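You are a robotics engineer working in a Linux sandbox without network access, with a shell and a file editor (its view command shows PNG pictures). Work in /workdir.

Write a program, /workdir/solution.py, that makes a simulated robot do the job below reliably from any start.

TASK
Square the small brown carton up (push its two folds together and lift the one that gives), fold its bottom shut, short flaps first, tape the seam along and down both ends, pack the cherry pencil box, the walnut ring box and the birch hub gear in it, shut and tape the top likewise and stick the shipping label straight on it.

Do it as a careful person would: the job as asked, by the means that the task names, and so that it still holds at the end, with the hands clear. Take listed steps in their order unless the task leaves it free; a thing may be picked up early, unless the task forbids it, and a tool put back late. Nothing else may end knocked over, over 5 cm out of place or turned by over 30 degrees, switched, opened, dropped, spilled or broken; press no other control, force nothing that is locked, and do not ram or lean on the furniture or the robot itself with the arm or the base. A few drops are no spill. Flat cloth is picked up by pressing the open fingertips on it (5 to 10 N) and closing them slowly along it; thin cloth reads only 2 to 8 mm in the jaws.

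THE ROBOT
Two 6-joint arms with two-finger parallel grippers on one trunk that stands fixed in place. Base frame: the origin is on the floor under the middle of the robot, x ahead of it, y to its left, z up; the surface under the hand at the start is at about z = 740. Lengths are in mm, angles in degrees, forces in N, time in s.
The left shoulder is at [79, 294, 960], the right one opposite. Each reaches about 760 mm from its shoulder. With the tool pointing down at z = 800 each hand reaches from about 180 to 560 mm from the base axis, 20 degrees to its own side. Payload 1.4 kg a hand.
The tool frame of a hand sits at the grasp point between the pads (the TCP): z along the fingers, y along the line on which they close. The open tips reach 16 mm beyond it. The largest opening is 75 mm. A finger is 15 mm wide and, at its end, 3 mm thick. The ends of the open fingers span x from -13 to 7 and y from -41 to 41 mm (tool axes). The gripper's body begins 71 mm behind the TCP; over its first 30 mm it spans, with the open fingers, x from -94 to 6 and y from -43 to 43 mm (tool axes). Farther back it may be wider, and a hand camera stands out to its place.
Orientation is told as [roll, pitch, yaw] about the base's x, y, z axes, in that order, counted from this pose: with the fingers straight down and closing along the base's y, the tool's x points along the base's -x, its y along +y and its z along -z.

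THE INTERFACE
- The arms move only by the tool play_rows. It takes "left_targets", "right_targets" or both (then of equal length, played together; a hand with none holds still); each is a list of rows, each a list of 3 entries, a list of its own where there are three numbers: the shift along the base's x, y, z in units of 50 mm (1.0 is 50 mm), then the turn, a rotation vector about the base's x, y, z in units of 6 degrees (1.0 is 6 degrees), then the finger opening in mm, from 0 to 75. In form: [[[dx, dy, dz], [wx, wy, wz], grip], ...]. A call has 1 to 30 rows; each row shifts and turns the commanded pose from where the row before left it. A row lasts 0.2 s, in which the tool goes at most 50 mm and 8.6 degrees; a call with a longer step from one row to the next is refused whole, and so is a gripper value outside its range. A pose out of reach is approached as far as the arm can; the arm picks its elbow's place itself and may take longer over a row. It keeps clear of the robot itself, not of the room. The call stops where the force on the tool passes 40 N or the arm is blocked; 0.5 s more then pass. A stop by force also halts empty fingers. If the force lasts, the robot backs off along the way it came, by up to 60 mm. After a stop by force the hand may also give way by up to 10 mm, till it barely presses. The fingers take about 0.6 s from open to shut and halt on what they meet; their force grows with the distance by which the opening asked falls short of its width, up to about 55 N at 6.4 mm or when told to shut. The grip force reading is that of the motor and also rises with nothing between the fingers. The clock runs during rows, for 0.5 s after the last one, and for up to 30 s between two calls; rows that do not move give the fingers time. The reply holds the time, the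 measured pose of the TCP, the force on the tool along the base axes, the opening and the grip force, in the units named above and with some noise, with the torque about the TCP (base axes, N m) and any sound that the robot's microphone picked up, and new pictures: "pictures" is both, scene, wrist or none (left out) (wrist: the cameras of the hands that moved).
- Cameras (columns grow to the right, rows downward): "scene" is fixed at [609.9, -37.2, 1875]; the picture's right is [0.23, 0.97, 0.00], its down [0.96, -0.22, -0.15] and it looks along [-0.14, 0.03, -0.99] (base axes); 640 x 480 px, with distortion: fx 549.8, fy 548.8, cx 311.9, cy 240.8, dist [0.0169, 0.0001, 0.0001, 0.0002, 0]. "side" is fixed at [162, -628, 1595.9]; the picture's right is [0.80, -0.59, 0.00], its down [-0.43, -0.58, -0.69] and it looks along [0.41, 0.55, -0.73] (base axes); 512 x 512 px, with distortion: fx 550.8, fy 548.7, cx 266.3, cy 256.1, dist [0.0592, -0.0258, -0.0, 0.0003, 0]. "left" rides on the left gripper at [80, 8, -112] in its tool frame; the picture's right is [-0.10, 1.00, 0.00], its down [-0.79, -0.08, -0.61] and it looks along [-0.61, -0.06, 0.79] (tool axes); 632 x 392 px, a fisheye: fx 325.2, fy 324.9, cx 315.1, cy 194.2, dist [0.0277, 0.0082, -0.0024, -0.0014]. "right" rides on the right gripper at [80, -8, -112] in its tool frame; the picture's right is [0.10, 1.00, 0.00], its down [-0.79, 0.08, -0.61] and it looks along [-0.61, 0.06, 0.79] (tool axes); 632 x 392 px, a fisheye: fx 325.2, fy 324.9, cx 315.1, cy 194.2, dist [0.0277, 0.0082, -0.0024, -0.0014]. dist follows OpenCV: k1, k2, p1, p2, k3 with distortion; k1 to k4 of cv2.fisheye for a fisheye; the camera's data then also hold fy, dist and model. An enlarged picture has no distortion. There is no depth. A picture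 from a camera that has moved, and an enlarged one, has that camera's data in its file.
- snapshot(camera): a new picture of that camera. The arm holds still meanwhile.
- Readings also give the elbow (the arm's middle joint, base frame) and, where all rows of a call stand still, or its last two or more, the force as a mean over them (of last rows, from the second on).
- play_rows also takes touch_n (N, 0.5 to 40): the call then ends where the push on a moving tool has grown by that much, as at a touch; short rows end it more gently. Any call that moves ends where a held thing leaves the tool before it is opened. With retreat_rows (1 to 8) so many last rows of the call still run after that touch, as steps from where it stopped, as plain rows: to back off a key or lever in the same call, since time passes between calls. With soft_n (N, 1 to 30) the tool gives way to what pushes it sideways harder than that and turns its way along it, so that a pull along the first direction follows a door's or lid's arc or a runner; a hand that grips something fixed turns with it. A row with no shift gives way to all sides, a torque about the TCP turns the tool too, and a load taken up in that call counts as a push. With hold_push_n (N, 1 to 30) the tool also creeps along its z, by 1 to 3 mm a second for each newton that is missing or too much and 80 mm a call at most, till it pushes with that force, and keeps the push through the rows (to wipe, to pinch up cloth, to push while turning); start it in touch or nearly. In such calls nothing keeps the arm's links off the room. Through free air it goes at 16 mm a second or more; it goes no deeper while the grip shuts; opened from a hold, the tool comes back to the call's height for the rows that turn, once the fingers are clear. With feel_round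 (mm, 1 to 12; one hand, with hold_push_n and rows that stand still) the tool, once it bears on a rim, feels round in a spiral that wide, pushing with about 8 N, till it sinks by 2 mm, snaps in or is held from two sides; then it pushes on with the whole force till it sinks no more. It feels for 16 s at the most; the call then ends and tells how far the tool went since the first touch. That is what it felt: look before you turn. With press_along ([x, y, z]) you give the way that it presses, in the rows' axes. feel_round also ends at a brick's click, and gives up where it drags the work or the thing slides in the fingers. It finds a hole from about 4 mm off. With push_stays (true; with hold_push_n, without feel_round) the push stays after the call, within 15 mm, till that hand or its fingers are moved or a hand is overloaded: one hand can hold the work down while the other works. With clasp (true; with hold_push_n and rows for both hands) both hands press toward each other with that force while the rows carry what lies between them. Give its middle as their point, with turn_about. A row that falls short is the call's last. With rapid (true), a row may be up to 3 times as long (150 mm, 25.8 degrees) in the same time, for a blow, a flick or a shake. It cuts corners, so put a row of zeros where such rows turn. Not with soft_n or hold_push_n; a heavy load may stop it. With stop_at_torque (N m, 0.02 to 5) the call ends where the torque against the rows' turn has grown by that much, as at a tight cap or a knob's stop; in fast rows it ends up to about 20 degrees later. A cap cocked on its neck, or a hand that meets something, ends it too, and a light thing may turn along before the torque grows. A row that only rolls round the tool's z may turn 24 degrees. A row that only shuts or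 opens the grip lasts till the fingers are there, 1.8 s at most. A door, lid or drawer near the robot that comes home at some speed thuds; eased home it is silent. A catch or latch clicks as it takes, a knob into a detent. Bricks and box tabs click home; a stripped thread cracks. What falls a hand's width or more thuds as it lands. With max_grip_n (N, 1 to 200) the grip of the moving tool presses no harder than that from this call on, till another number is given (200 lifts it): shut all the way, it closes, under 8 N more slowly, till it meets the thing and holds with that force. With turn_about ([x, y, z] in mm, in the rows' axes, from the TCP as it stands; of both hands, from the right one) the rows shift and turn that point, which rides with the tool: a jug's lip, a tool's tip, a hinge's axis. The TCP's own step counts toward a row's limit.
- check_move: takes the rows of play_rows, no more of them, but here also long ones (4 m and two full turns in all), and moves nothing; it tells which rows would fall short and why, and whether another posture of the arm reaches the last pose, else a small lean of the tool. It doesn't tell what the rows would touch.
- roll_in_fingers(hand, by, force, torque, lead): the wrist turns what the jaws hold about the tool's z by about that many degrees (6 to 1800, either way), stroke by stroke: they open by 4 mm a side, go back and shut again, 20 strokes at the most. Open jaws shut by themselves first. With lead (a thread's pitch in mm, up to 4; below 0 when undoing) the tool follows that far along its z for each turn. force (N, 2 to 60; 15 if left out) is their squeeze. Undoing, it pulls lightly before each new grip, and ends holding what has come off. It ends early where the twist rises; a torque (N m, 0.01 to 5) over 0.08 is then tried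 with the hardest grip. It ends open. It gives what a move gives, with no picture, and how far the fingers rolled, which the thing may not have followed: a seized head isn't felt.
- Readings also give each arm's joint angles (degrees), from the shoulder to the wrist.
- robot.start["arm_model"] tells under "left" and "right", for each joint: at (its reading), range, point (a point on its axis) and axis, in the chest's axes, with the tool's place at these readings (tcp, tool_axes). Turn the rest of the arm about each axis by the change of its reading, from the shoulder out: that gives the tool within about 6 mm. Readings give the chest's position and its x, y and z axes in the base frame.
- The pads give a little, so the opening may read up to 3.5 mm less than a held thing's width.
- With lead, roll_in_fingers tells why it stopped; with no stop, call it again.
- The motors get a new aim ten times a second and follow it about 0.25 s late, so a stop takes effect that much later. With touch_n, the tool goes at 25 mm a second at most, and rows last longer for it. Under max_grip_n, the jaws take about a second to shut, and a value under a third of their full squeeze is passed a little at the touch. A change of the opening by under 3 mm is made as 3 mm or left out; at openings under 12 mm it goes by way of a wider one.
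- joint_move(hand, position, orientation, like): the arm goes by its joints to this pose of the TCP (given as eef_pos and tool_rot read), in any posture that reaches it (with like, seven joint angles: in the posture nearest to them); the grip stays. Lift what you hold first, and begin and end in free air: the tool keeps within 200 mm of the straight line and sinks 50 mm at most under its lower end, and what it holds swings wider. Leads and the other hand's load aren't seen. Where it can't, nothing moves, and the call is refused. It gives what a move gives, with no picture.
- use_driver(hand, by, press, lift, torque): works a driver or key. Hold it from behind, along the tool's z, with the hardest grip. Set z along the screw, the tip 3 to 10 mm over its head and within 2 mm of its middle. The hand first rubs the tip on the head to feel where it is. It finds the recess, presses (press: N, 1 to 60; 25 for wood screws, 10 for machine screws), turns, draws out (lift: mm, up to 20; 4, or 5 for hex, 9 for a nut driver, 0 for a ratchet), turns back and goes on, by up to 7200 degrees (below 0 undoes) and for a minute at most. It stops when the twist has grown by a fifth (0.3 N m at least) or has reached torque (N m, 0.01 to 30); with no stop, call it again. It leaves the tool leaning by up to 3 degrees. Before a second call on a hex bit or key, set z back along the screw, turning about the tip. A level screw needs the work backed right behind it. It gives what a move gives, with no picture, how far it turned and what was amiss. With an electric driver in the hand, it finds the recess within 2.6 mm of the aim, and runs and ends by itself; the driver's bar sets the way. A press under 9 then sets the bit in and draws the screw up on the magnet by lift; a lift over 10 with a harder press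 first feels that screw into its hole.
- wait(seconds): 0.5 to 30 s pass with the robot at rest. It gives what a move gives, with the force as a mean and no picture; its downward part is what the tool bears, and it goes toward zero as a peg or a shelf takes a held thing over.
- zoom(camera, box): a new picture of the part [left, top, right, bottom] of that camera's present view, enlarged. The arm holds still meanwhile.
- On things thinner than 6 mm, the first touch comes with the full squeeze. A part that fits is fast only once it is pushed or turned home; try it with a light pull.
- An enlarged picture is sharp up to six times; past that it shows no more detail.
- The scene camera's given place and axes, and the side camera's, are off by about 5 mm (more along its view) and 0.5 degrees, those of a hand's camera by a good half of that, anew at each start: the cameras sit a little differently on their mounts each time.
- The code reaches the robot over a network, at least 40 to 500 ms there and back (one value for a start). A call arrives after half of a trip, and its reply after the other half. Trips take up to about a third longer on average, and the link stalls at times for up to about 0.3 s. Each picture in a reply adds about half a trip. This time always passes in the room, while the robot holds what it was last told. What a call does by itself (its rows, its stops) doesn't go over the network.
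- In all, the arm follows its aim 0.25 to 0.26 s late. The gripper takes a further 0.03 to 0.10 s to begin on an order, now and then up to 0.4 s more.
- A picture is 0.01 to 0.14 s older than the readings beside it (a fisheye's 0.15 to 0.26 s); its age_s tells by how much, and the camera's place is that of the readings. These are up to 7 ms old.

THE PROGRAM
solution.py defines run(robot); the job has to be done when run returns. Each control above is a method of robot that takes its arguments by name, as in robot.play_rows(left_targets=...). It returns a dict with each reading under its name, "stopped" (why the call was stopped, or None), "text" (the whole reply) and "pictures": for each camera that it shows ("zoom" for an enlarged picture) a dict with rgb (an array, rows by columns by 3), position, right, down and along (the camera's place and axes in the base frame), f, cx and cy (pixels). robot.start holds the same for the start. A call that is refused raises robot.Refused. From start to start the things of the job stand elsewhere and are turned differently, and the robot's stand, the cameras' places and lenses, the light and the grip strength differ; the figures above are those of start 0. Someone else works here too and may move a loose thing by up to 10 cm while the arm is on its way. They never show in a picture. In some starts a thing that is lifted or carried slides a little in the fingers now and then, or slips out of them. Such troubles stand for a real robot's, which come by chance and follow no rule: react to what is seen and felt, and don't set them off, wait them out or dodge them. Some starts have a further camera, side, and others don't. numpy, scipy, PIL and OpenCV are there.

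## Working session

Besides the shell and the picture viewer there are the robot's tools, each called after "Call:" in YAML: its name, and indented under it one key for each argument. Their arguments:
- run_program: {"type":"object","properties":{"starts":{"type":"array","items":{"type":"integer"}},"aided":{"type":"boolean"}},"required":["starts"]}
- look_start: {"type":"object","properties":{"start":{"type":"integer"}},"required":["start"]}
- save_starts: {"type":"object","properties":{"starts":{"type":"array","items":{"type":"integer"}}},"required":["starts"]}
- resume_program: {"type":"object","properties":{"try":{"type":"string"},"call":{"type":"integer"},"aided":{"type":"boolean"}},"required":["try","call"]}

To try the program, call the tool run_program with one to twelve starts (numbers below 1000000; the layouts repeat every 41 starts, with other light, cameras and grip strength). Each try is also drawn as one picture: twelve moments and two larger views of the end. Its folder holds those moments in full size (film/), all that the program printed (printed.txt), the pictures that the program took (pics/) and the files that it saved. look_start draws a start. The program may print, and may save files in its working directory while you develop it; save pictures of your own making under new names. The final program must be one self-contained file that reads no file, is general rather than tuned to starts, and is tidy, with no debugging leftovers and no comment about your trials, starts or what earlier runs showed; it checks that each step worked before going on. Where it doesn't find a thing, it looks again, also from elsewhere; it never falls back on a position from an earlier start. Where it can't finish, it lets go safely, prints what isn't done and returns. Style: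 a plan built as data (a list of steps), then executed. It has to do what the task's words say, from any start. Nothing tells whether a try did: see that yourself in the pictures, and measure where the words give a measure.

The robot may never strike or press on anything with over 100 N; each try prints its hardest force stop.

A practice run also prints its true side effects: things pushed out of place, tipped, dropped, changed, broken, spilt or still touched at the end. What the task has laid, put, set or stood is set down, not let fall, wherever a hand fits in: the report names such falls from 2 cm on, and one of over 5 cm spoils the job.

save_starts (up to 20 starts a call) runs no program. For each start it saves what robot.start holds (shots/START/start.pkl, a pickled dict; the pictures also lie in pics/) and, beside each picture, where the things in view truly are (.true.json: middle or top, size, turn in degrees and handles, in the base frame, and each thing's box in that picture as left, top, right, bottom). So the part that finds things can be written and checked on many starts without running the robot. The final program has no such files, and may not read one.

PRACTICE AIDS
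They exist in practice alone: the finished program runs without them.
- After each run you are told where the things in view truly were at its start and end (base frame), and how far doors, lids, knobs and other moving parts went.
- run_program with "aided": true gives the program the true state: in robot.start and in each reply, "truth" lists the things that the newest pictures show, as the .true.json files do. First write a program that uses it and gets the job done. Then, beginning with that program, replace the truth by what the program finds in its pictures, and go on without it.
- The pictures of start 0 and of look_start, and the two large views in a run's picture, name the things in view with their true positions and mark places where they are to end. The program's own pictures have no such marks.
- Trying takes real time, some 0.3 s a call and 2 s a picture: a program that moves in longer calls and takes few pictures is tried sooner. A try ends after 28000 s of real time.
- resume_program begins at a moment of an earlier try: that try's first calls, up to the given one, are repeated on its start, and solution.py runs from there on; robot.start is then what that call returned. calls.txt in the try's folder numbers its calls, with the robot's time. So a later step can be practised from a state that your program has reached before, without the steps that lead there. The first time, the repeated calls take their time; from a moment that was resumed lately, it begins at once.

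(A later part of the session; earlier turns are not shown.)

```bash
cd /workdir; cat src/d_box.py src/g_flaps.py; cat dev/harness.py; cat dev/all.py dev/k.py
```

```text
# ----------------------------------------------------------------------------- the carton

LENGTH, WIDTH, HEIGHT, FLAP, BOARD = 220.0, 150.0, 101.0, 76.0, 3.0
STEP = 4.0                                              # the short flaps hinge so far below the long ones
LYING, ON_FLAPS, UPRIGHT = 'lying', 'on its flaps', 'upright'
NEAR, FAR = 'near', 'far'
NUMBERS = 'x', 'y', 'yaw', 'shear', LEFT, RIGHT, NEAR, FAR


class Box:
    """The carton: its place, its heading from the left end to the right, the angle at its near left
    corner, and how far each flap on the rim is folded. Lying, its rim faces the robot."""

    def __init__(self, numbers, stance):
        self.numbers, self.stance = np.array(numbers, float), stance
        x, y, self.yaw, self.shear = self.numbers[:4]
        self.u, self.w, self.up = heading(self.yaw), heading(self.yaw + 90), Z
        if stance == LYING:
            self.w, self.up = Z, -self.w
            self.middle = vec(x, y, TABLE + BOARD + WIDTH / 2 * sin(self.shear))
        else:
            self.middle = vec(x, y, TABLE + HEIGHT / 2 + (FLAP if stance == ON_FLAPS else BOARD))
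        self.s = cos(self.shear) * self.u + sin(self.shear) * self.w

    def __getitem__(self, name):
        return self.numbers[NUMBERS.index(name)]

    def but(self, stance=None, **changes):
        return Box([changes.get(name, self[name]) for name in NUMBERS], stance or self.stance)

    def at(self, along=0, across=0, up=0):
        """A point measured from the middle of the rim."""
        return self.middle + along * self.u + across * self.w + (up + HEIGHT / 2) * self.up

    def crease(self, flap):
        """The middle of a flap's crease, the direction of the crease, and the way inward."""
        sign = 1 if flap in (LEFT, NEAR) else -1
        if flap in HANDS:
            inward = sign * np.cross(self.s, self.up)
            return self.at(-sign * LENGTH / 2, 0, -STEP) - BOARD / 2 * inward, self.s, inward
        return self.at() - sign * (WIDTH * self.s + BOARD * self.w) / 2, self.u, sign * self.w

    def plates(self):
        plates, lower = [], 0 if self.stance == UPRIGHT else FLAP
        for flap in NUMBERS[4:]:
            hinge, along, inward = self.crease(flap)
            length, height = (WIDTH, HEIGHT - 2 * STEP) if flap in HANDS else (LENGTH, HEIGHT)
            folded = cos(self[flap]) * self.up + sin(self[flap]) * inward
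            for way, size in ((-self.up, (length + 2, BOARD, height + lower)), (folded, (length - 2, BOARD, FLAP))):
                plates.append(Block(hinge + size[2] / 2 * way, size, np.c_[along, np.cross(way, along), way]))
        return plates

    def bulk(self):
        """One block round it all."""
        axes = np.c_[self.u, self.w, self.up]
        points = np.vstack([plate.corners() for plate in self.plates()]) @ axes
        return Block(axes @ (points.max(0) + points.min(0)) / 2, np.ptp(points, axis=0), axes)


def flat_box(x, y, yaw):
    return Box((x, y, yaw, 2, 0, 0, 0, 0), LYING)

# ----------------------------------------------------------------------------- the flaps

def pinching_short_flap(box, flap, angle=0, force=0):
    """The right hand's hold on either short flap."""
    hinge, crease, inward = box.crease(flap)
    along = cos(angle) * Z + sin(angle) * inward
    lean = np.interp(box.yaw, (-100, WORK_YAW), (35, 26 - 2.5 * SIDE[flap])) + 6 * (box.stance == UPRIGHT)
    return At(hinge + 6 * crease + 48 * along, aim(tan(lean) * crease - along, -crease), None,
              -force * Z, force / 4 * (0.28 - 0.19 * sin(angle)) * np.cross(Z, inward))


def pinch(job, hand, pose, **spread):
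    """Takes a flap between the fingers; pose gives the grasp for the carton as it is found."""
    job.approach(lambda box: {hand: backed(pose(box), 65, 50)}, **spread)
    job.move(15, **{hand: [backed(pose(job.box), 50), pose(job.box)]})
    job.move(rows=4, **{hand: At(grip=0)})
    job.rig.show('pinch', [hand])
    if job.arms[hand].width < 1.2:
        job.move(20, **{hand: [At(grip=40), backed(pose(job.box), 65)]})
        raise Fault('the fingers missed the flap')


def let_go(job, hand, back=85, grip=30):
    job.move(rows=3, **{hand: At(grip=grip, push=STILL)})
    job.move(20, **{hand: backed(job.arms[hand].goal, back)})


def take_short_flap(job, flap):
    """Pinches a short flap and carries the carton by it to its place of work."""
    job.park(LEFT)
    pinch(job, RIGHT, lambda box: pinching_short_flap(box, flap, box[flap]), shear=3, right=5)
    start, job.box = job.box, job.box.but(x=job.spot[0], y=job.spot[1], yaw=WORK_YAW)
    lift = (start.stance == ON_FLAPS) * 6
    job.move(10, 3, right=[raised(pinching_short_flap(box, flap, -lift), 2 * lift + 1) for box in (start, job.box)])
    job.rig.seen()
    job.move(6, 3, right=pinching_short_flap(job.box, flap))


def off_its_spot(job):
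    return (np.abs(job.box.numbers[:3] - (*job.spot, WORK_YAW - 2)) > (20, 22, 7)).any()


def shift_box(job):
    """Brings the open carton to its place of work, unless it is there."""
    if job.box[RIGHT] < 35 and off_its_spot(job):
        take_short_flap(job, RIGHT)
        let_go(job, RIGHT)
        job.find_box(RIGHT, free=[RIGHT], shear=3, right=5)


def crease_short_flap(job, flap):
    """Breaks a short flap's stiff crease by bending it in the fingers."""
    take_short_flap(job, flap)
    job.move(8, 4, right=[pinching_short_flap(job.box, flap, a, force) for a, force in ((8, 2), (20, 4), (36, 4), (51, 4))])
    job.rig.seen()
    job.move(8, 6, right=[pinching_short_flap(job.box, flap, a, force) for a, force in ((40, 2.5), (28, 1), (22, 0))])
    let_go(job, RIGHT)
    job.box = job.box.but(**{flap: 24})


def on_flap(box, flap, angle, radius, R, force=0, along=0):
    """The shut fingertips on the outside of a flap that is folded by this angle."""
    hinge, crease, inward = box.crease(flap)
    way, outside = sin(angle) * inward + cos(angle) * Z, sin(angle) * Z - cos(angle) * inward
    thick = BOARD / 2 + np.abs(outside @ R) @ vec(7.5, 3, 0)
    return At(hinge + along * crease + radius * way + thick * outside, R, 0, -force * outside)


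def on_short_flap(box, hand, angle, force=0, radius=None):
    inward = box.crease(hand)[2]
    if hand == LEFT:
        lean, tilt = np.interp(angle, (0, 60, 90, 120, 150), (25, 35, 35, 28, 15)), np.interp(angle, (0, 45, 120), (20, 12, 4))
        along, camera = 0, -inward
    else:
        lean, tilt = np.interp(angle, (0, 60, 90), (12, 20, 28)), np.interp(angle, (0, 45, 90), (35, 28, 27))
        along, camera = np.interp(angle, (45, 90), (0, 10)), -inward - tan(np.interp(angle, (0, 90), (38, 60))) * box.w
    return on_flap(box, hand, angle, radius or np.interp(angle, (30, 90), (68, 59 + 3 * SIDE[hand])),
                   aim(tan(lean) * inward + tan(tilt) * box.w - Z, camera), force, along)


def fold_short_flaps(job):
    """Pushes both short flaps in; the left is bent so far that it stays, the right hand keeps the right one down."""
    def pushing(angle, force=0, radius=None):
        return {hand: on_short_flap(job.box, hand, min(angle, end), force, radius)
                for hand, end in ((LEFT, 180), (RIGHT, 92))}

    if job.box[FAR] > 18:
        return
    start = min(job.box[LEFT], job.box[RIGHT])
    job.approach(lambda box: dict(reversed(pushing(start - 25, 0, 125).items())), shear=3, left=5, right=5)
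    job.move(15, **together(pushing(start - 28, 0, 72), pushing(start - 12)))
    job.move(8, **together(*(pushing(a, np.interp(a - start, (0, 25), (0.5, 4.2))) for a in np.linspace(start, 92, 6))))
    job.rig.show('92'); job.rig.seen()
    job.move(8, **together(*(pushing(a, 4) for a in (110, 130, 156))))
    job.rig.show('156'); job.rig.seen()
    job.move(10, **together(pushing(130, 3), pushing(110, 2.5), pushing(92, 2.5)))
    job.move(15, left=[on_short_flap(job.box, LEFT, 60), on_short_flap(job.box, LEFT, 25, 0, 130)])
    job.box = job.box.but(left=88, right=90)


def pinching_far_flap(box, angle=0, effort=0):
    along = cos(angle) * Z - sin(angle) * box.w
    return At(box.crease(FAR)[0] - 87 * box.u + 48 * along, aim(tan(64) * box.u - along, -along), None,
              -3.5 * effort * Z, effort * (0.37 - 0.16 * sin(angle)) * box.u)


def on_near_flap(box, angle, force=0, radius=None):
    R = aim(tan(np.interp(angle, (0, 90), (33, 40))) * box.w - tan(np.interp(angle, (0, 90), (18, 28))) * box.u - Z, -box.w)
    return on_flap(box, NEAR, angle, radius or np.interp(angle, (50, 90), (63, 60)), R, force, np.interp(angle, (40, 90), (0, 15)))


def on_far_flap(box, angle, force=0, radius=None, grip=26):
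    """The left hand's farther finger on the far flap; at the end the nearer one is on the near flap."""
    at = on_flap(box, FAR, angle, radius or np.interp(angle, (40, 90), (66, 62)), aim(tan(38) * box.u - Z, -box.u), force, -30)
    return At(at.p - (grip / 2 + np.interp(angle, (60, 90), (3, 1.5))) * box.w, at.R, grip, at.push)


def against_each_other(box, angle, force, skew=0):
    """The right hand pushes the near flap and the left, which holds the far one, pushes back;
    by a skew they slide the two long walls past each other."""
    at, hold = on_near_flap(box, angle, force), pinching_far_flap(box, np.interp(angle, (35, 62), (63, 44)), 1)
    return {RIGHT: At(at.p + skew * box.u, at.R, 0, at.push),
            LEFT: At(hold.p - skew / 2 * box.u, hold.R, None, hold.push[:3] - at.push[:3] * LEVEL,
                     hold.push[3:] - np.cross(at.p - hold.p, at.push[:3]) * Z / 1000)}


def trap_short_flaps(job):
    """The left hand bends the far flap over the short ones, which frees the right hand."""
    pinch(job, LEFT, lambda box: pinching_far_flap(box, box[FAR]), shear=3, far=4)
    box = job.box
    if box[FAR] < 18:
        job.move(8, 4, left=[pinching_far_flap(box, a, m) for a, m in ((10, 0.4), (20, 0.7), (32, 0.9), (44, 1))])
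        job.move(10, right=raised(job.right.goal, 12))
        job.move(right=on_flap(box, RIGHT, 15, 110, on_short_flap(box, RIGHT, 15).R, along=-20))
    job.move(8, 4, left=pinching_far_flap(box, 63, 1))
    job.rig.show('far'); job.rig.seen()
    job.box = box.but(far=62, right=88)
    if off_its_spot(job):
        job.box = job.box.but(x=job.spot[0], y=job.spot[1], yaw=WORK_YAW - 2)
        job.move(8, 3, left=pinching_far_flap(job.box, 63, 0.7))
        job.move(rows=2, left=pinching_far_flap(job.box, 63, 1))


def fold_near_flap(job):
    """Pushes ever harder until the crease gives. A short flap's corner may jam the flap unless the carton
    is square: so the push is eased off in between, and the carton is trued up on the way."""
    start, skew = max(job.box[NEAR], 0), 0
    job.go(right=on_near_flap(job.box, start - 20, 0, 125))
    box = job.find_box(RIGHT, x=6, y=6, yaw=3, shear=3, near=4, far=6)
    job.move(15, right=on_near_flap(box, start - 14, 0, 66))
    job.move(8, rows=2, **against_each_other(box, start, 1))
    for force in (8.5, 10, 2, 9, 11.5, 2, 9, 13):
        skew = np.clip(skew + 4 * (90 - job.box.shear), -15, 15) * (box.stance == ON_FLAPS)
        job.move(4, rows=4, **against_each_other(box, start + min(2 * force, 18), force, skew))
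        job.rig.show(f'push {force} skew {skew}')
        if job.find_box(RIGHT, states=[{NEAR: start + a} for a in (0, 15, 30, 45)], x=6, y=6, yaw=3, shear=3, near=7, far=4)[NEAR] > 22:
            break
    else:
        raise Fault('the near flap does not give')
    for angles in np.array_split(np.linspace(job.box[NEAR] + 5, 93, 7), 2):
        job.move(8, **together(*(against_each_other(box, a, 7, skew * (93 - a) / 93) for a in angles)))
        job.rig.show(f'near {angles[-1]}'); job.rig.seen()
        if norm(job.right.now.p - job.right.goal.p) > 25:
            raise Fault('the near flap is stuck')


def hold_long_flaps(job):
    """The left hand leaves the far flap, pushes it shut from outside and ends with a finger on either long flap."""
    job.move(rows=3, right=At(on_near_flap(job.box, 90).p, push=-15 * Z), left=At(push=job.left.push * 0.7))
    job.move(8, left=pinching_far_flap(job.box, 30, 0.15))
    let_go(job, LEFT, 70)
    job.box = job.box.but(near=90, right=90, left=90, far=30)
    job.go(left=on_far_flap(job.box, 0, 0, 135))
    box = job.find_box(LEFT, states=({}, {NEAR: 15}), shear=2, far=10, near=4)
    if box[NEAR] < 70:
        raise Fault('the near flap is not shut')
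    job.move(rows=3, right=At(on_near_flap(box, 90).p, push=-15 * Z))
    job.move(15, left=[on_far_flap(box, box[FAR] - 22, 0, 100), on_far_flap(box, box[FAR] - 16)])
    for angles in np.split(np.linspace(box[FAR], 88, 6), 2):
        job.move(8, left=[on_far_flap(box, a, np.interp(a - box[FAR], (0, 20), (1, 6))) for a in angles])
        job.rig.show(f'far {angles[-1]}'); job.rig.seen()
    job.move(rows=5, left=on_far_flap(box, 90, 19), right=At(push=-4 * Z))
    job.move(15, right=backed(job.right.goal, 60))
    job.box = box.but(far=90)
    box = job.find_box(RIGHT, states=({}, {NEAR: 45}, {FAR: 45}), shear=2, far=3, near=3)
    job.rig.show('held')
    if min(box[NEAR], box[FAR]) < 75:
        raise Fault('the left hand does not hold both long flaps')
# ---- dev harness
import pickle, json, traceback, sys
np.set_printoptions(precision=1, suppress=True, linewidth=220, formatter={"float_kind": lambda v: f"{v:.1f}".replace(".0", "")})
_log = open('log.txt', 'a') if __name__ == '<run_path>' else None
_print = print
def print(*a): _print(*a, file=_log, flush=True)
def dproject(c, P):
    d = P - c['position']; return np.stack([c['cx'] + c['f'] * (d @ c['right']) / (d @ c['along']), c['cy'] + c['f'] * (d @ c['down']) / (d @ c['along'])], -1)
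THINGS = {t.name: t for t in (*ITEMS, LABEL, GUN, PLACARD, FLAT_CARTON)}
def _enc(o):
    if isinstance(o, Thing): return '@' + o.name
    if type(o).__module__ in ('<run_path>', '__main__', __name__) and hasattr(o, '__dict__') and not callable(o): return ('__obj__', type(o).__name__, _enc(o.__dict__))
    if isinstance(o, dict): return {_enc(k): _enc(v) for k, v in o.items()}
    if isinstance(o, list): return [_enc(v) for v in o]
    return o
def _dec(o):
    if isinstance(o, str) and o[:1] == '@': return THINGS[o[1:]]
    if isinstance(o, tuple) and len(o) == 3 and isinstance(o[0], str) and o[0] == '__obj__':
        x = object.__new__(globals()[o[1]]); x.__dict__.update(_dec(o[2])); return x
    if isinstance(o, dict): return {_dec(k): _dec(v) for k, v in o.items()}
    if isinstance(o, list): return [_dec(v) for v in o]
    return o
def load_states(run):
    import os
    if os.path.exists(f'/workdir/runs/{run}/states.pkl'): return pickle.load(open(f'/workdir/runs/{run}/states.pkl', 'rb'))
    st = {}
    with open(f'/workdir/runs/{run}/states.log', 'rb') as f:
        while f.peek(1): st.update(pickle.load(f))
    return st
class DevRig(Rig):
    def __init__(s, robot, resume=None):
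        if resume: robot.start['pictures'] = load_states(resume[0]).get(-2) or pickle.load(open(f'/workdir/shots/{resume[0].split("start")[1]}/start.pkl', 'rb'))['pictures']
        for h in HANDS:
            for k, v in (('_tool_rot', [0, 0, 0]), ('_eef_pos', [400, 300 * SIDE[h], 900]), ('_width', 0), ('_contact_force', [0, 0, 0])): robot.start.setdefault(h + k, v)
        Rig.__init__(s, robot); s.n = 0; s.mem = {}; s.states = {}; s.written = set()
        if resume:
            st = load_states(resume[0]); s.states = {k: v for k, v in st.items() if k <= resume[1]}
            d = _dec(pickle.loads(st[resume[1]])); s.arms, s.mem, s.n = d['arms'], d['mem'], resume[1]; s.left, s.right = s.arms[LEFT], s.arms[RIGHT]; s.dcams = st[-1]; s.eyes.scene_error, s.eyes.doubt = d['eyes']; [a.__dict__.setdefault('trim', np.zeros(6)) for a in s.arms.values()]
        else: s.states[-2] = {'scene': robot.start['pictures']['scene']}; s.dcams = s.states[-1] = {k: {**robot.start['pictures'][k], 'rgb': robot.start['pictures'][k]['rgb'].shape} for k in ('scene', 'side') if k in robot.start['pictures']}
    def keep(s):
        if hasattr(s, 'job'): s.mem['job'] = {k: v for k, v in s.job.__dict__.items() if k not in ('rig', 'eyes', 'arms', 'move', 'left', 'right')}
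        s.states[s.n] = pickle.dumps(_enc(dict(arms=s.arms, mem=s.mem, eyes=(s.eyes.scene_error, s.eyes.doubt))))
        with open('states.log', 'ab') as f: pickle.dump({k: v for k, v in s.states.items() if k == s.n or k not in s.written}, f); s.written = set(s.states)
    def call(s, control, **a):
        r = Rig.call(s, control, **a); s.n += 1
        if control == 'play_rows':
            x = [l for l in r['text'].splitlines() if not l.startswith(('clock', 'left_', 'right_', 'chest')) and 'joints allow' not in l and 'stops so far' not in l and 'picture' not in l]
            if x or r['stopped']: print(f'   [{s.n}] >>', str(x)[:170])
        s.keep(); return r
    def show(s, tag='', hands=HANDS):
        if not getattr(s, 'verbose', False): return
        t = f"[{s.n}] {tag} t={s.reply.get('clock')}"
        for h in hands:
            a = s.arms[h]; t += f"\n    {h[0]} p={a.now.p} e={a.now.p-a.goal.p} er={turn_of(a.now.R@a.goal.R.T)} F={a.force} w={a.width} q={np.round(a.q).astype(int)}"
        print(t); s.keep()
    def dsave(s, name, p):
        cv2.imwrite(f'v{s.n:03d}_{name}.png', p['rgb'][:, :, ::-1])
        pickle.dump(dict(cam={k: v for k, v in p.items() if k != 'rgb'}, truth=s.reply.get('truth'), arms=_enc(s.arms)), open(f'v{s.n:03d}_{name}.pkl', 'wb'))
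    def dlook(s, cam, P, size, name):
        if cam in HANDS: s.dsave(name, s.call('snapshot', camera=cam)['pictures'][cam]); return
        if cam not in s.dcams: cam = 'scene'
        c = s.dcams[cam]; u = dproject(c, np.asarray(P, float)); h, w = c['rgb'][:2]
        k = size / 2 * c['f'] / norm(P - np.array(c['position'])); kx = k * w / h
        s.dsave(name, s.call('zoom', camera=cam, box=[int(b) for b in (max(0, u[0] - kx), max(0, u[1] - k), min(w, u[0] + kx), min(h, u[1] + k))])['pictures']['zoom'])
    def oracle(s, **paths):
        import re
        rows = {}
        for h, path in paths.items():
            a = copy.copy(s.arms[h]); last = a.sent; rows[h + '_targets'] = []
            for at in path:
                p, R = a.command(At(grip=0, push=STILL).after(a.goal).after(a.goal) if at is None else at.after(a.goal)); rows[h + '_targets'].append([((p - last[0]) / 50).tolist(), (turn_of(R @ last[1].T) / 6).tolist(), float(a.grip)]); last = p, R
        if 'DRY' in globals(): return ''
        t = s.robot.check_move(**rows)['text']; m = re.findall(r'(\w)\w+ hand would fall short: row (\d+).*?: (.*?); short by ([\d.]+)', t)
        return ' '.join(f'{h}{k}{"A" if "other arm" in w else "B" if "body" in w else "J"}' for h, k, w, d in m) or ('ok' if 'every row' in t else t[:60])
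    def truth(s):
        t = s.reply.get('truth') or []
        if isinstance(t, dict): t = t['things']
        return {x['name'].replace('small brown carton ', ''): x for x in t}
    def carton(s):
        T = s.truth(); o = ''
        if 'small brown carton' in T:
            x = T['small brown carton']; o += f"C {x['centre']} yaw {x['yaw']} tilt {x['tilt']} "
        o += ' '.join(f"{''.join(w[0] for w in k.split())}={x['now']:.0f}" for k, x in sorted(T.items(), key=lambda kv: kv[0].split()[1:]+kv[0].split()[:1]) if 'now' in x)
        print('   ', o)
    def seen(s):
        if 'DRY' in globals(): return
        s.call('snapshot', camera='scene'); s.carton()
    def gunlog(s, view, model, n, shown, on):
        print(f'[{s.n}] gun in hand', n, shown, on, [(x['tilt'], x['yaw']) for k, x in s.truth().items() if 'tape gun' in k])
        im = np.ascontiguousarray(view.rgb[:, :, ::-1].astype(np.uint8)); cv2.imwrite(f'g{s.n:03d}_raw.png', im)
        for p in outline(view, model(n))[2]: cv2.circle(im, tuple(int(round(c * 8)) for c in p), 9, (0, 255, 0), -1, cv2.LINE_AA, 3)
        cv2.imwrite(f'g{s.n:03d}.png', im); pickle.dump(_enc(dict(view=dict(view.__dict__, rgb=view.rgb.astype(np.uint8), images={}), arms=s.arms)), open(f'g{s.n:03d}.pkl', 'wb'))
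    def sketch(s, views, blocks, name, others=()):
        for k, v in enumerate(views):
            v = s.eyes.updated(v); im = np.ascontiguousarray(v.rgb[:, :, ::-1].astype(np.uint8))
            for p in outline(v, blocks)[2]: cv2.circle(im, tuple(int(round(c * 8)) for c in p), 9, (0, 255, 0), -1, cv2.LINE_AA, 3)
            cv2.imwrite(f'v{s.n:03d}_{name}{k}.png', im)
class DevJob(Job):
    def __init__(s, robot, resume=None):
        rig = DevRig(robot, resume); Job.__init__(s, rig); s.sk = True
        s.__dict__.update(rig.mem.get('job', {})); rig.job = s
    def fit_box(s, views, **spread):
        if 'DRY' in globals(): return True
        pickle.dump(_enc(dict(views=[dict(v.__dict__, rgb=v.rgb.astype(np.uint8), images={}) for v in views], box=s.box, spread=spread, arms=s.arms, eyes=(s.eyes.scene_error, s.eyes.doubt), truth=s.rig.truth())), open(f'f{s.rig.n:03d}.pkl', 'wb'))
        b0 = s.box; e0 = {h: a.now.p for h, a in s.arms.items()}; ok = Job.fit_box(s, views, **spread); z, cov, cnt = s.eyes.last
        T = s.rig.truth(); x = T.get('small brown carton'); t = ''
        if x:
            f = s.box.crease(NEAR)[0] - 50.5 * s.box.up
            if s.box.stance == UPRIGHT: f = s.box.crease(FAR)[0] - 50.5 * Z
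            t = f"err {f - x['centre']} {wrap(s.box.yaw - x['yaw'], 180):.1f}"
        print(f"[{s.rig.n}] fit {ok} {s.box.numbers} d={(s.box.numbers - b0.numbers)[:4]} cnt={cnt.tolist()} |s|={norm(z[len(spread) + 3:]):.1f} {t}"); s.rig.carton()
        if s.sk: s.rig.sketch(views, s.box.plates(), 'fit')
        s.rig.keep(); return ok
    def hung(job, n):
        job.rig.call('snapshot', camera='scene'); T = job.rig.truth(); c = T.get('small brown carton'); l, r = job.left.now.p, job.right.now.p
        t = ''
        if c:
            w = heading(c['yaw'] % 180 - 90); d = np.array(c['centre']) - (l + r) / 2; d = vec(d @ w, d[2])
            n_ = min((vec(s * sin(c['tilt']), cos(c['tilt'])) for s in (1, -1)), key=lambda m: abs(abs(d @ m) - 77) + abs(abs(d @ vec(m[1], -m[0])) - 40) / 2)
            t = f"d={d} tilt {c['tilt']} across {abs(d @ n_) - 77:.0f} from bottom {53.5 + abs(d @ vec(n_[1], -n_[0])):.0f} flaps {T.get('left top flap', {}).get('now')} {T.get('right top flap', {}).get('now')}"
        print(f'[{job.rig.n}]', n, t, f'span {norm(l - r):.0f} z {l[2]:.0f} {r[2]:.0f} F', job.left.force, job.right.force); job.rig.keep()
    def where(job, n): job.rig.rest(); box=job.box; A=np.c_[box.u,box.w,Z]; print(f'[{job.rig.n}]',n,(job.right.now.p-box.at())@A,'er',turn_of(job.right.now.R@job.right.goal.R.T)@A,'F',job.right.force@A); job.rig.keep()
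    def see(job, n, al=90, up=-10): job.where(n); job.rig.dlook('side', job.box.at(al,0,up), 260, n)
    def fit_thing(s, views, thing, *a):
        if 'DRY' in globals(): return True
        pickle.dump(_enc(dict(views=[dict(v.__dict__, rgb=v.rgb.astype(np.uint8), images={}) for v in views], place=s.places[thing], thing=thing.name, arms=s.arms, eyes=(s.eyes.scene_error, s.eyes.doubt), truth=s.rig.truth())), open(f't{s.rig.n:03d}.pkl', 'wb'))
        p0 = s.places[thing]; ok = Job.fit_thing(s, views, thing, *a); z, cov, cnt = s.eyes.last; p = s.places[thing]
        t = [f"true {x['centre']} {x['yaw']}" for k, x in s.rig.truth().items() if thing.name in k and 'feeder' not in k]
        print(f"[{s.rig.n}] {thing.name} {ok} {p} d={p - p0} cnt={cnt.tolist()} |s|={norm(z[3:]):.1f}", *t)
        if s.sk: s.rig.sketch(views, thing.model(p), 'fit')
        s.rig.keep(); return ok
if 'DRY' in globals(): Eyes.look = lambda s, *a, **k: None; Rig.rest = lambda s: None; gun_in_fingers = lambda job, guess, spread: guess + (0, 0, 0, globals().get('SLIP', 0) * (spread[3] > 1))
def run(robot):
    try: exp(robot)
    except Exception: print(traceback.format_exc()[-1200:])
def drive(robot, resume=None, first=None, last=None, verbose=True):
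    j = DevJob(robot, resume); j.rig.verbose = verbose; j.sk = False
    if first is None: first = getattr(j, 'step', 0)
    for k, step in list(enumerate(PLAN))[first:last]:
        j.step = k; j.rig.keep(); print(f'== [{j.rig.n}] {k} {step.text} t={j.rig.reply.get("clock")}')
        if not carry_out(j, step): print('== GAVE UP'); break
    else: j.step = k + 1; j.rig.keep(); print(f'== [{j.rig.n}] END t={j.rig.reply.get("clock")}')
    return j
def which(robot, *cands):
    import re
    t = robot.start.get('clock')
    if t is None: t = float(re.search(r'clock:? *([\d.]+)', robot.start['text']).group(1))
    def at(c): return float([l for l in open(f'/workdir/runs/{c[0]}/calls.txt') if l.split()[0] == str(c[1])][0].split()[1])
    return min(cands, key=lambda c: abs(at(c) - t))
def step_of(text, k=0): return [i for i, s in enumerate(PLAN) if text in s.text][k]
# kinematic dry run of the whole plan on all layouts
exec(open('/workdir/dev/k.py').read())
import traceback,time
LAY=pickle.load(open('/workdir/dev/lay.pkl','rb')); P_=print
class FR: Refused=RuntimeError
def forearm_gap(a,b): return np.minimum(gap_between(a[...,:33,:],b[...,33:,:]),gap_between(a[...,30:,:],b))
def edge_balls(blocks): return np.vstack([np.c_[b.points(np.array(list(itertools.product((-1,-.5,0,.5,1),(0,),(-1,0,1))))),np.full(15,1.5)] for b in blocks])
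class WRig(Rig):
    def __init__(s): Rig.__init__(s,FR); s.log={}; s.n=0; s.tag=''; s.eyes.touched=lambda *a:0; s.eyes.look=lambda *a,**k:None; s.rows=0; s.heard=type('H',(set,),dict(clear=lambda s:0))({'rip','snap'})
    def rest(s): pass
    def settle(s,*a,**k): pass
    show=seen=dlook=keep=lambda *a,**k: None
    def note(s,k,v): r=s.log.setdefault(s.tag,{}); r[k]=min(r.get(k,999),int(v))
    def play(s,paths,pictures='none',**kw):
        B={}; j=s.job; free=traceback.extract_stack()[-2].name=='glide'; s.rows+=len(next(iter(paths.values())))+3
        for h in HANDS:
            a=s.arms[h]; path=paths.get(h,[a.goal]); q=np.array([a.joints(at) for at in path]); B[h]=b=arm_balls(h,q,path[-1].grip)
            if h in paths:
                m=np.minimum(q-LIMITS[:,0],LIMITS[:,1]-q).min(0)
                if m.min()<3: s.note(f'{h[0]}J{m.argmin()+1}',m.min())
                if m.min()<-3: raise Fault('reach')
                if (g:=gap_to_trunk(b).min())<12: s.note(h[0]+'trunk',g)
                if a.cargo is not None: b=np.concatenate([b,placed(a.cargo,*forward(h,q)[:2])],-2)
                fr=[f.name for f in traceback.extract_stack()]
                for t,p in [*j.places.items()]+[(None,None)]*(j.table is not None):
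                    if t is not None and (t is getattr(j,'last',None) and {'grasp','pick','put'}&set(fr) or t is LABEL and 'take_label' in fr and not free): continue
                    if (g:=min(x.gap(b).min() for x in (t.blocks(p) if t else j.walls())))<10: s.note(h[0]+':'+(t.name[:4] if t else 'wall'),g)
                a.q,a.grip,a.push=q[-1],path[-1].grip,path[-1].push; a.give=0*a.give; a.reading=forward(h,a.q)[:2]; a.width=max(a.grip,2.6)
        if not free and s.tag!='fold_short_flaps' and (g:=forearm_gap(B[LEFT],B[RIGHT]).min())<40: s.note('fore',g)
        if j.box.shear>5:
            for t,p in j.places.items():
                if (g:=min(x.gap(edge_balls(j.box.plates())) for x in t.blocks(p)))<10: s.note('C:'+t.name[:4],g)
        return {'stopped':None,'text':''}
class WJob(Job):
    def fit_box(s,*a,**k):
        if 'fold_near_flap' in [f.name for f in traceback.extract_stack()] and k.get('near')==7: s.box=s.box.but(near=28)
        return True
    def fit_thing(s,v,t,least=0): s.last=t; return not least
    def seek(s,name,fits,*a):
        if name!='label' or s.label is None: fits([])
    see=where=hung=lambda *a: None
holds_it=lambda *a:True; import os; gun_in_fingers=lambda job,guess,spread: guess+(0,0,0,float(os.environ.get("SLIP",0))*(spread[3]>1))
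_put=put
def put(job,hold,place): _put(job,hold,place); job.moves.append(f"{hold.thing.name[:4]}{hold.hand[0].upper()}{np.round(place).astype(int).tolist()}".replace(' ',''))
def dry(s,steps=None):
    global print
    FR.start=pickle.load(open(f'/workdir/shots/{s}/start.pkl','rb')); j=WJob(WRig()); j.rig.job=j; L=LAY[s]; j.table=L['table']; j.box=Box(L['box'],LYING); j.moves=[]
    j.places={t:L[t.name] for t in (PLACARD,GUN,LABEL,*ITEMS)}; print=lambda *a:None; err=''; t=time.time()
    try:
        j.park(*HANDS); j.rig.log={}
        for st in PLAN[2:steps]:
            for a in st.actions: j.rig.tag=getattr(a,'func',a).__name__; a(j)
    except Fault as e: err=f'FAULT {j.rig.tag}: {e}'
    finally: print=P_
    return f"{s:2d} {j.opening_place.astype(int).tolist()[:2]}{j.spot.astype(int).tolist()} {' '.join(m for k,m in enumerate(j.moves) if m[:4]!='tape' or all(x[:4]!='tape' for x in j.moves[:k]))} | "+' | '.join(k+' '+' '.join(f'{a}={b}' for a,b in v.items()) for k,v in j.rig.log.items())+' '+err
if __name__=='__main__':
    import multiprocessing as mp
    with mp.get_context('fork').Pool(2) as p:
        for r in p.imap(dry,list(map(int,sys.argv[1:])) or range(40)): print(r,flush=True)
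exec(open('/workdir/dev/core.py').read())
def J(h,at): return inverse(h,at.p-at.R@TIP,at.R)
def rep(h,path,grip=0):
    q=np.array([J(h,a) for a in path]); m=np.minimum(q-LIMITS[:,0],LIMITS[:,1]-q).min(0); B=arm_balls(h,q,grip)
    return f"{m.min():4.0f}(J{m.argmin()+1}) t{gap_to_trunk(B).min():4.0f}"
def lee(h,path): return leeway(np.array([J(h,a) for a in path])).min()
def B0(x=420,y=15,yaw=-70,shear=90,st=ON_FLAPS,f=(0,0,0,0)): return Box((x,y,yaw,shear,*f),st)
```

```bash
cd /workdir; cat src/a_solid.py src/c_view.py
```

```text
class Block:
    """A cuboid: its middle, its size and its axes."""

    def __init__(self, c, size, axes=np.eye(3)):
        self.c, self.half, self.axes = np.asarray(c, float), np.asarray(size, float) / 2, axes

    def points(self, local):
        """Base-frame points from coordinates that run from -1 to 1."""
        return self.c + (local * self.half) @ self.axes.T

    def corners(self):
        return self.points(np.array(list(itertools.product((-1, 1), repeat=3))))

    def gap(self, balls):
        return gap_to_box(balls, -self.half, self.half, self.c, self.axes)

    def depth(self, eye, rays):
        """How far along each ray the block begins; infinite where the ray misses it."""
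        with np.errstate(divide='ignore', invalid='ignore'):
            ends = (np.array([-self.half, self.half])[:, None] - (eye - self.c) @ self.axes) / (rays @ self.axes)
        near, far = ends.min(0).max(-1), ends.max(0).min(-1)
        return np.where((near < far) & (far > 0), near, np.inf)


def lying(x, y, yaw, size, foot=TABLE):
    return Block((x, y, foot + size[2] / 2), size, turn(yaw * Z))


def drum(c, radius, height, axes=np.eye(3), n=6):
    """An upright cylinder, as blocks that cross at its axis."""
    size = 2 * radius * vec(cos(90 / n), sin(90 / n), 0) * 1.02 + height * Z
    return [Block(c, size, axes @ turn(180 * k / n * Z)) for k in range(n)]


def set_down(blocks, x, y, yaw):
    """Blocks that are given in a thing's own axes, for that thing lying on the table."""
    axes = turn(yaw * Z)
    return [Block(vec(x, y, TABLE) + axes @ b.c, 2 * b.half, axes @ b.axes) for b in blocks]


def grid(reach, step):
    """Shifts over the table."""
    line = np.arange(-(reach // step), reach // step + 1) * step
    return np.array([(x, y, 0) for x in line for y in line], float)


PLATFORM, HEAD = Block((41.5, 0, 820), (243, 880, 60)), Block((-25, 0, 1530), (90, 190, 60))



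# ----------------------------------------------------------------------------- pictures

class View:
    """A picture and its camera."""

    def __init__(self, picture):
        self.rgb = np.asarray(picture['rgb'], np.float32)
        self.eye = np.array(picture['position'], float)
        self.axes = np.c_[picture['right'], picture['down'], picture['along']]
        self.f, self.centre = vec(picture['f'], picture.get('fy', picture['f'])), vec(picture['cx'], picture['cy'])
        self.fisheye = picture.get('model') == 'fisheye'
        self.dist = np.array(picture.get('dist', np.zeros(5)), float)
        self.size = vec(*self.rgb.shape[1::-1])
        self.hidden = np.zeros(self.rgb.shape[:2], np.uint8)
        self.images = {}

    def image(self, kind):
        if kind not in self.images:
            self.images[kind] = kind(self.rgb)
        return self.images[kind]

    def moved(self, shift, spin):
        view = copy.copy(self)
        view.eye, view.axes = self.eye + shift, turn(spin) @ self.axes
        return view

    def bend(self, r):
        k = self.dist
        if self.fisheye:
            r = np.arctan(r)
            return r * (1 + r ** 2 * (k[0] + r ** 2 * (k[1] + r ** 2 * (k[2] + r ** 2 * k[3]))))
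        return r * (1 + r ** 2 * k[0] + np.minimum(r, 1) ** 4 * k[1])

    def project(self, points):
        p = (points - self.eye) @ self.axes
        flat = p[..., :2] / np.maximum(p[..., 2:], 1e-3)
        r = norm(flat)[..., None] + 1e-9
        return self.centre + self.f * flat * self.bend(r) / r

    def rays(self, pixels):
        bent = (pixels - self.centre) / self.f
        table = tan(np.linspace(0, 80, 400))
        r = norm(bent)[..., None] + 1e-9
        flat = bent * np.interp(r, self.bend(table), table) / r
        return unit(np.concatenate([flat, np.ones_like(r)], -1)) @ self.axes.T

    def on_level(self, pixels, z):
        rays = self.rays(pixels)
        return self.eye + rays * (z - self.eye[2]) / rays[..., 2:]

    def hide(self, points):
        """Marks the part of the picture that these points span as hidden."""
        if ((points - self.eye) @ self.axes[:, 2] > 5).all():
            hull = cv2.convexHull(np.clip(self.project(points), -5000, 5000).astype(np.int32))
            cv2.fillConvexPoly(self.hidden, hull, 1)
            cv2.polylines(self.hidden, [hull], True, 1, 7)

    def hide_balls(self, balls):
        ring = np.array([heading(a) for a in range(0, 360, 30)]) @ self.axes.T
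        for ball in balls:
            self.hide(ball[:3] + ball[3] * ring)

    def without(self, blocks):
        view = copy.copy(self)
        view.hidden = self.hidden.copy()
        for block in blocks:
            view.hide(block.corners())
        return view

    def shows(self, pixels, border=4):
        inside = ((pixels > border) & (pixels < self.size - border)).all(-1)
        return inside & (sample(self.hidden, pixels) == 0)


def gripper_hulls(opening):
    """Corner points of both fingers and of the gripper's body, in tool axes."""
    finger = np.array([(x, y + opening / 2, z) for z, xs, ys in ((16, (-10, 4), (0, 3)), (-15, (-22, 5), (0, 13)),
                                                                 (-55, (-60, 7), (0, 28)), (-71, (-60, 7), (0, 28)))
                       for x in xs for y in ys])
    body = np.array([(x, y, z) for x in (-60, 8) for y in (-46, -15, 15, 46) for z in (-66, -110)], float)
    return finger, finger * (1, -1, 1), body


def sample(image, pixels):
    flat = pixels.reshape(-1, 2)
    values = ndimage.map_coordinates(image, flat.T[::-1], order=1, mode='nearest')
    return values.reshape(pixels.shape[:-1])


def warmth(rgb):
    """How brown each pixel is: about 0 for the grey table and the robot, 1 for card and wood."""
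    rgb = cv2.GaussianBlur(rgb, (0, 0), 0.7)
    tint = (rgb[..., 0] - rgb[..., 2]) / (rgb.sum(-1) + 25)
    grey = np.percentile(tint[rgb.sum(-1) > 120], 15)
    return np.clip((tint - grey - 0.03) / 0.16, 0, 1)


def faint_warmth(rgb):
    return np.minimum(2.2 * warmth(rgb), 1)


def redness(rgb):
    rgb = cv2.GaussianBlur(rgb, (0, 0), 0.7)
    return np.clip((rgb @ vec(1, -2, 1) / (rgb.sum(-1) + 25) - 0.06) / 0.22, 0, 1)


def lightness(rgb):
    """Paper against darker things, with the print taken out."""
    return np.log(cv2.morphologyEx(cv2.GaussianBlur(rgb.mean(-1), (0, 0), 0.7), cv2.MORPH_CLOSE, np.ones((5, 5))) + 5) / 0.3


def coolness(rgb):
    """The grey table against the walls, the floor and the next table."""
    rgb = cv2.GaussianBlur(rgb, (0, 0), 1)
    return (rgb[..., 2] - rgb[..., 1]) / (rgb.sum(-1) + 25) / 0.04


def paleness(rgb):
    """Paper against the table and darker things, with the print taken out."""
    light = cv2.morphologyEx(cv2.GaussianBlur(rgb.min(-1), (0, 0), 0.7), cv2.MORPH_CLOSE, np.ones((5, 5)))
    return np.clip(light / np.percentile(light, 99.7) * 2.2 - 1.1, 0, 1)


def outline(view, blocks, step=7, whole=False):
    """Points on the blocks' outline, whole or as far as it shows: block, local place, pixel, outward direction."""
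    which, local, pixels, outward = [], [], [], []
    for i, block in enumerate(blocks):
        eye = (view.eye - block.c) @ block.axes / block.half
        for k, a, b in itertools.product(range(3), (-1, 1), (-1, 1)):
            if (a * eye[k - 1] > 1) == (b * eye[k - 2] > 1):
                continue
            n = int(min(2 * block.half[k] * view.f[0] / norm(view.eye - block.c) / step, 30))
            if n == 0:
                continue
            edge = np.roll(np.c_[np.linspace(-1, 1, n + 2)[1:-1], np.full(n, b), np.full(n, a)], k, 1)
            px = view.project(block.points(edge))
            across = unit(view.project(block.points(edge) + block.axes[:, k]) - px + 1e-12) @ [[0, 1], [-1, 0]]
            inner = view.project(block.points(edge * np.roll([1, 0.99, 0.99], k)))
            across *= np.sign(((px - inner) * across).sum(-1, keepdims=True))
            which, local, pixels, outward = which + [i] * n, local + [edge], pixels + [px], outward + [across]
    if not which:
        return np.zeros(0, int), np.zeros((0, 3)), np.zeros((0, 2)), np.zeros((0, 2))
    which, local, pixels, outward = np.array(which), np.vstack(local), np.vstack(pixels), np.vstack(outward)
    free = view.shows(pixels) | whole
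    for reach in (1.5, 4):
        rays = view.rays(pixels + reach * outward)
        for block in blocks:
            free &= np.isinf(block.depth(view.eye, rays))
    return which[free], local[free], pixels[free], outward[free]


def located(blocks, which, local):
    c, half, axes = (np.array([getattr(b, name) for b in blocks])[which] for name in ('c', 'half', 'axes'))
    return c + (axes @ (local * half)[..., None])[..., 0]


def edges_near(image, pixels, outward, reach):
    """For each point, how far outward the image steps down most within its reach, and by how much."""
    steps = np.arange(-1, 1.001, 0.5 / (reach.max(initial=0) + 4)) * (reach.max(initial=0) + 4)
    profile = sample(image, pixels[:, None] + steps[:, None] * outward[:, None])
    drop = ndimage.correlate1d(profile, np.r_[1, 2, 3, 3, 3, 2, 0, -2, -3, -3, -3, -2, -1] / 14, mode='nearest')
    far = np.abs(steps) / (reach[:, None] + 3)
    best = np.clip(np.where(far < 1, drop * (1 - 0.4 * far ** 2), -1).argmax(1), 1, len(steps) - 2)
    before, peak, after = (drop[np.arange(len(best)), best + k] for k in (-1, 0, 1))
    return steps[best] + 0.5 * np.clip((after - before) / (4 * peak - 2 * before - 2 * after + 1e-6), -1, 1), peak


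def search(views, model, guesses, shifts, kind=warmth, step=8):
    """How well the best of the guesses does, each shifted over the table (its first two numbers), and that one."""
    best = -1, guesses[0]
    for guess in guesses:
        blocks, total, count = model(guess), np.zeros(len(shifts)), 5
        for view in views:
            which, local, _, outward = outline(view, blocks, np.interp(step, (5, 8), (4.5, 12)), whole=True)
            points, across = located(blocks, which, local) + shifts[:, None], 0.8 * step * outward @ view.axes[:, :2].T
            inner, outer = view.project(points - across), view.project(points + across)
            drop = np.clip(sample(view.image(kind), inner) - sample(view.image(kind), outer), -1, 1)
            total, count = total + np.where(view.shows(inner) & view.shows(outer), drop, 0.3).sum(1), count + len(which)
        if total.max() / count > best[0]:
            best = total.max() / count, np.r_[guess[:2] + shifts[total.argmax(), :2], guess[2:]]
    return best


def fit(views, model, guess, spread, sway, kind=warmth):
    """Moves a model's outline onto the edges in the views, whose cameras may move as sway allows.

    The unknowns are counted in standard deviations. Returns them, their covariance, and for each view
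    how many points of the outline it shows and how many of those lie on an edge."""
    n = len(guess)

    def scene(s):
        moves = (sway @ s[n:]).reshape(-1, 6)
        return model(guess + spread * s[:n]), [view.moved(move[:3], move[3:]) for view, move in zip(views, moves)]

    def shifts(s):
        blocks, moved = scene(s)
        return np.concatenate([((view.project(located(blocks, *m[:2])) - m[2]) * m[3]).sum(-1)
                               for view, m in zip(moved, marks)])

    s = np.zeros(n + sway.shape[1])
    for wide in (1.5, 1, 0.5, 0.25, 0.1, 0):
        blocks, moved = scene(s)
        marks = [outline(view, blocks) for view in moved]
        cuts = np.cumsum([len(m[0]) for m in marks])[:-1]
        J = np.stack([shifts(s + d) / 0.01 for d in 0.01 * np.eye(len(s))], -1)
        blur = np.hypot(0.7, 0.7 * np.concatenate([view.f[0] / norm(located(blocks, *m[:2]) - view.eye)
                                                   for view, m in zip(moved, marks)]))
        reach = np.clip(wide * norm(J), 2 * blur, 40)
        found = [edges_near(view.image(kind), m[2], m[3], r) for view, m, r in zip(views, marks, np.split(reach, cuts))]
        offset, strength = (np.concatenate(f) for f in zip(*found))
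        step = np.zeros(len(s))
        for scale in np.geomspace(reach, np.maximum(1.5 * blur, reach / 4), 6):
            weight = np.clip(2.5 * strength - 0.4, 0, 1) / (1 + ((J @ step - offset) / scale) ** 2) ** 2 / (5 * blur ** 2)
            H = J.T @ (weight[:, None] * J) + np.eye(len(s))
            step = np.linalg.solve(H, J.T @ (weight * offset) - s)
        s = s + step
    on_edge = np.split((strength > 0.25) & (np.abs(J @ step - offset) < 2.2 * blur), cuts)
    return s, np.linalg.inv(H), np.array([(len(e), e.sum()) for e in on_edge])


class Eyes:
    """Takes pictures, finds things in them, and learns on the way how the cameras and the arms are off."""

    PART = {'scene': slice(0, 6), LEFT: slice(6, 27), RIGHT: slice(27, 48)}

    def __init__(self, rig):
        self.rig, self.scene_error = rig, np.zeros(6)
        self.doubt = linalg.block_diag(np.diag(vec(4, 4, 7, 0.4, 0.4, 0.4) ** 2), rig.left.doubt(), rig.right.doubt())
        self.scene = View(rig.robot.start['pictures']['scene'])

    @property
    def error(self):
        return np.r_[self.scene_error, self.rig.left.error, self.rig.right.error]

    def forget(self, hand):
        """The passing joint offsets do not outlast a long move."""
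        passing = self.PART[hand].start + np.arange(6, 12)
        self.doubt[passing], self.doubt[:, passing] = 0, 0
        self.doubt[passing, passing] = Arm.DOUBT[6:12] ** 2
        self.rig.arms[hand].believe(self.rig.arms[hand].error * (np.arange(21) // 6 != 1))

    def look(self, camera='scene', around=None, size=None, at_cargo=False):
        """A new view; that of the scene camera may be enlarged to show so many millimetres around a point."""
        self.rig.rest()
        if around is None:
            view = View(self.rig.call('snapshot', camera=camera)['pictures'][camera])
        else:
            whole = self.scene
            half = min(size / 2 * whole.f[0] / norm(around - whole.eye), whole.size[1] / 2) * whole.size / whole.size[1]
            middle = np.clip(whole.project(around), half, whole.size - half)
            box = [int(v) for v in (*(middle - half), *(middle + half))]
            view = View(self.rig.call('zoom', camera=camera, box=box)['pictures']['zoom'])

        def placement(error):
            if camera == 'scene':
                return view.eye + error[:3], turn(error[3:6]) @ view.axes
            arm, error = self.rig.arms[camera], error[self.PART[camera]]
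            (tcp, R), (read_tcp, read_R) = arm.pose(error=error), arm.reading
            return tcp + R @ read_R.T @ (view.eye - read_tcp), R @ turn(error[18:]) @ read_R.T @ view.axes

        eye, axes = placement(self.error)
        nudged = [placement(self.error + d) for d in 0.01 * np.eye(48)]
        view.response = np.array([np.r_[e - eye, turn_of(a @ axes.T)] for e, a in nudged]).T / 0.01
        view.eye, view.axes, view.error = eye, axes, self.error
        for hand, arm in self.rig.arms.items():
            tcp, R = arm.pose()
            if hand == camera:
                for hull in gripper_hulls(arm.width):
                    view.hide(tcp + hull @ R.T)
            else:
                view.hide_balls(arm_balls(hand, arm.angles(), arm.width) + (0, 0, 0, 4))
            if arm.cargo is not None and not at_cargo:
                view.hide_balls(placed(arm.cargo, tcp, R))
        return view.without([PLATFORM, HEAD])

    def updated(self, view):
        move = view.response @ (self.error - view.error)
        return view.moved(move[:3], move[3:])

    def locate(self, views, model, guesses, spread, least=0.55, **options):
        """The model's numbers that fit the views best, or None where they do not show it."""
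        spread, n = np.array(spread, float), len(spread)
        root = np.linalg.cholesky(self.doubt + 1e-9 * np.eye(48))
        U, S, Vt = np.linalg.svd(np.vstack([view.response for view in views]) @ root, full_matrices=False)
        views = [self.updated(view) for view in views]
        fits = [(guess, *fit(views, model, guess, spread, U * S, **options)) for guess in np.array(guesses, float)]
        guess, s, covariance, counts = max(fits, key=lambda f: f[3].sum(0) @ (-0.5, 1) - f[1] @ f[1] / 2)
        shown, on_edge = counts.T
        self.last = s, covariance, counts
        if on_edge.sum() < max(12, least * shown.sum()):
            return None
        if (on_edge >= (least - 0.1) * shown - 5).all() and norm(s[n:]) < 3 + len(s[n:]) ** 0.5:
            basis = root @ Vt.T
            self.learn(basis @ s[n:], basis @ (np.eye(len(S)) - covariance[n:, n:]) @ basis.T)
        return guess + spread * s[:n]

    def learn(self, change, gain):
        error = self.error + change
        self.scene_error, self.doubt = error[:6], self.doubt - gain
        for hand, arm in self.rig.arms.items():
            arm.believe(error[self.PART[hand]])

    def touched(self, hand, level, point=TIP, doubt=1.2):
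        """Learns from a touch that this point of the tool is at this height."""
        def height(error):
            tcp, R = self.rig.arms[hand].pose(error=error[self.PART[hand]])
            return (tcp + R @ point)[2]

        self.rig.rest()
        miss = level - height(self.error)
        slope = np.array([height(self.error + d) - height(self.error) for d in 0.01 * np.eye(48)]) / 0.01
        along, variance = self.doubt @ slope, slope @ self.doubt @ slope + doubt ** 2
        if abs(miss) < 4 * variance ** 0.5 + 3:
            self.learn(along * miss / variance, np.outer(along, along) / variance)
        return miss

    def vantage(self, hand, target, blocks, sights=(), distance=(290, 430), height=(35, 85)):
        """Joint angles near the present ones from which the hand's camera sees the target from a new side."""
        random, n = np.random.default_rng(len(sights)), 6000
        rise = random.uniform(*height, (n, 1))
        sight = cos(rise) * heading(random.uniform(-180, 180, n)) - sin(rise) * Z
        R = aim(sight, random.normal(size=(n, 3))) @ turn(24 * Y)
        q = inverse(hand, target - random.uniform(*distance, (n, 1)) * sight - R @ vec(80, 8 * SIDE[hand], -112), R)
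        cost = np.abs((q - self.rig.arms[hand].q) * RATES).max(1) + np.where(leeway(q) < 8, np.inf, 0)
        for other in sights:
            cost += 4 * np.maximum(35 - np.degrees(np.arccos(np.clip(sight @ other, -1, 1))), 0)
        best = np.argsort(cost)[:min(300, np.isfinite(cost).sum())]
        free = best[self.rig.gap(hand, q[best], 75, blocks) > 40]
        if not len(free):
            raise Fault(f'the {hand} hand finds no place to look from')
        return q[free[0]], sight[free[0]]
```

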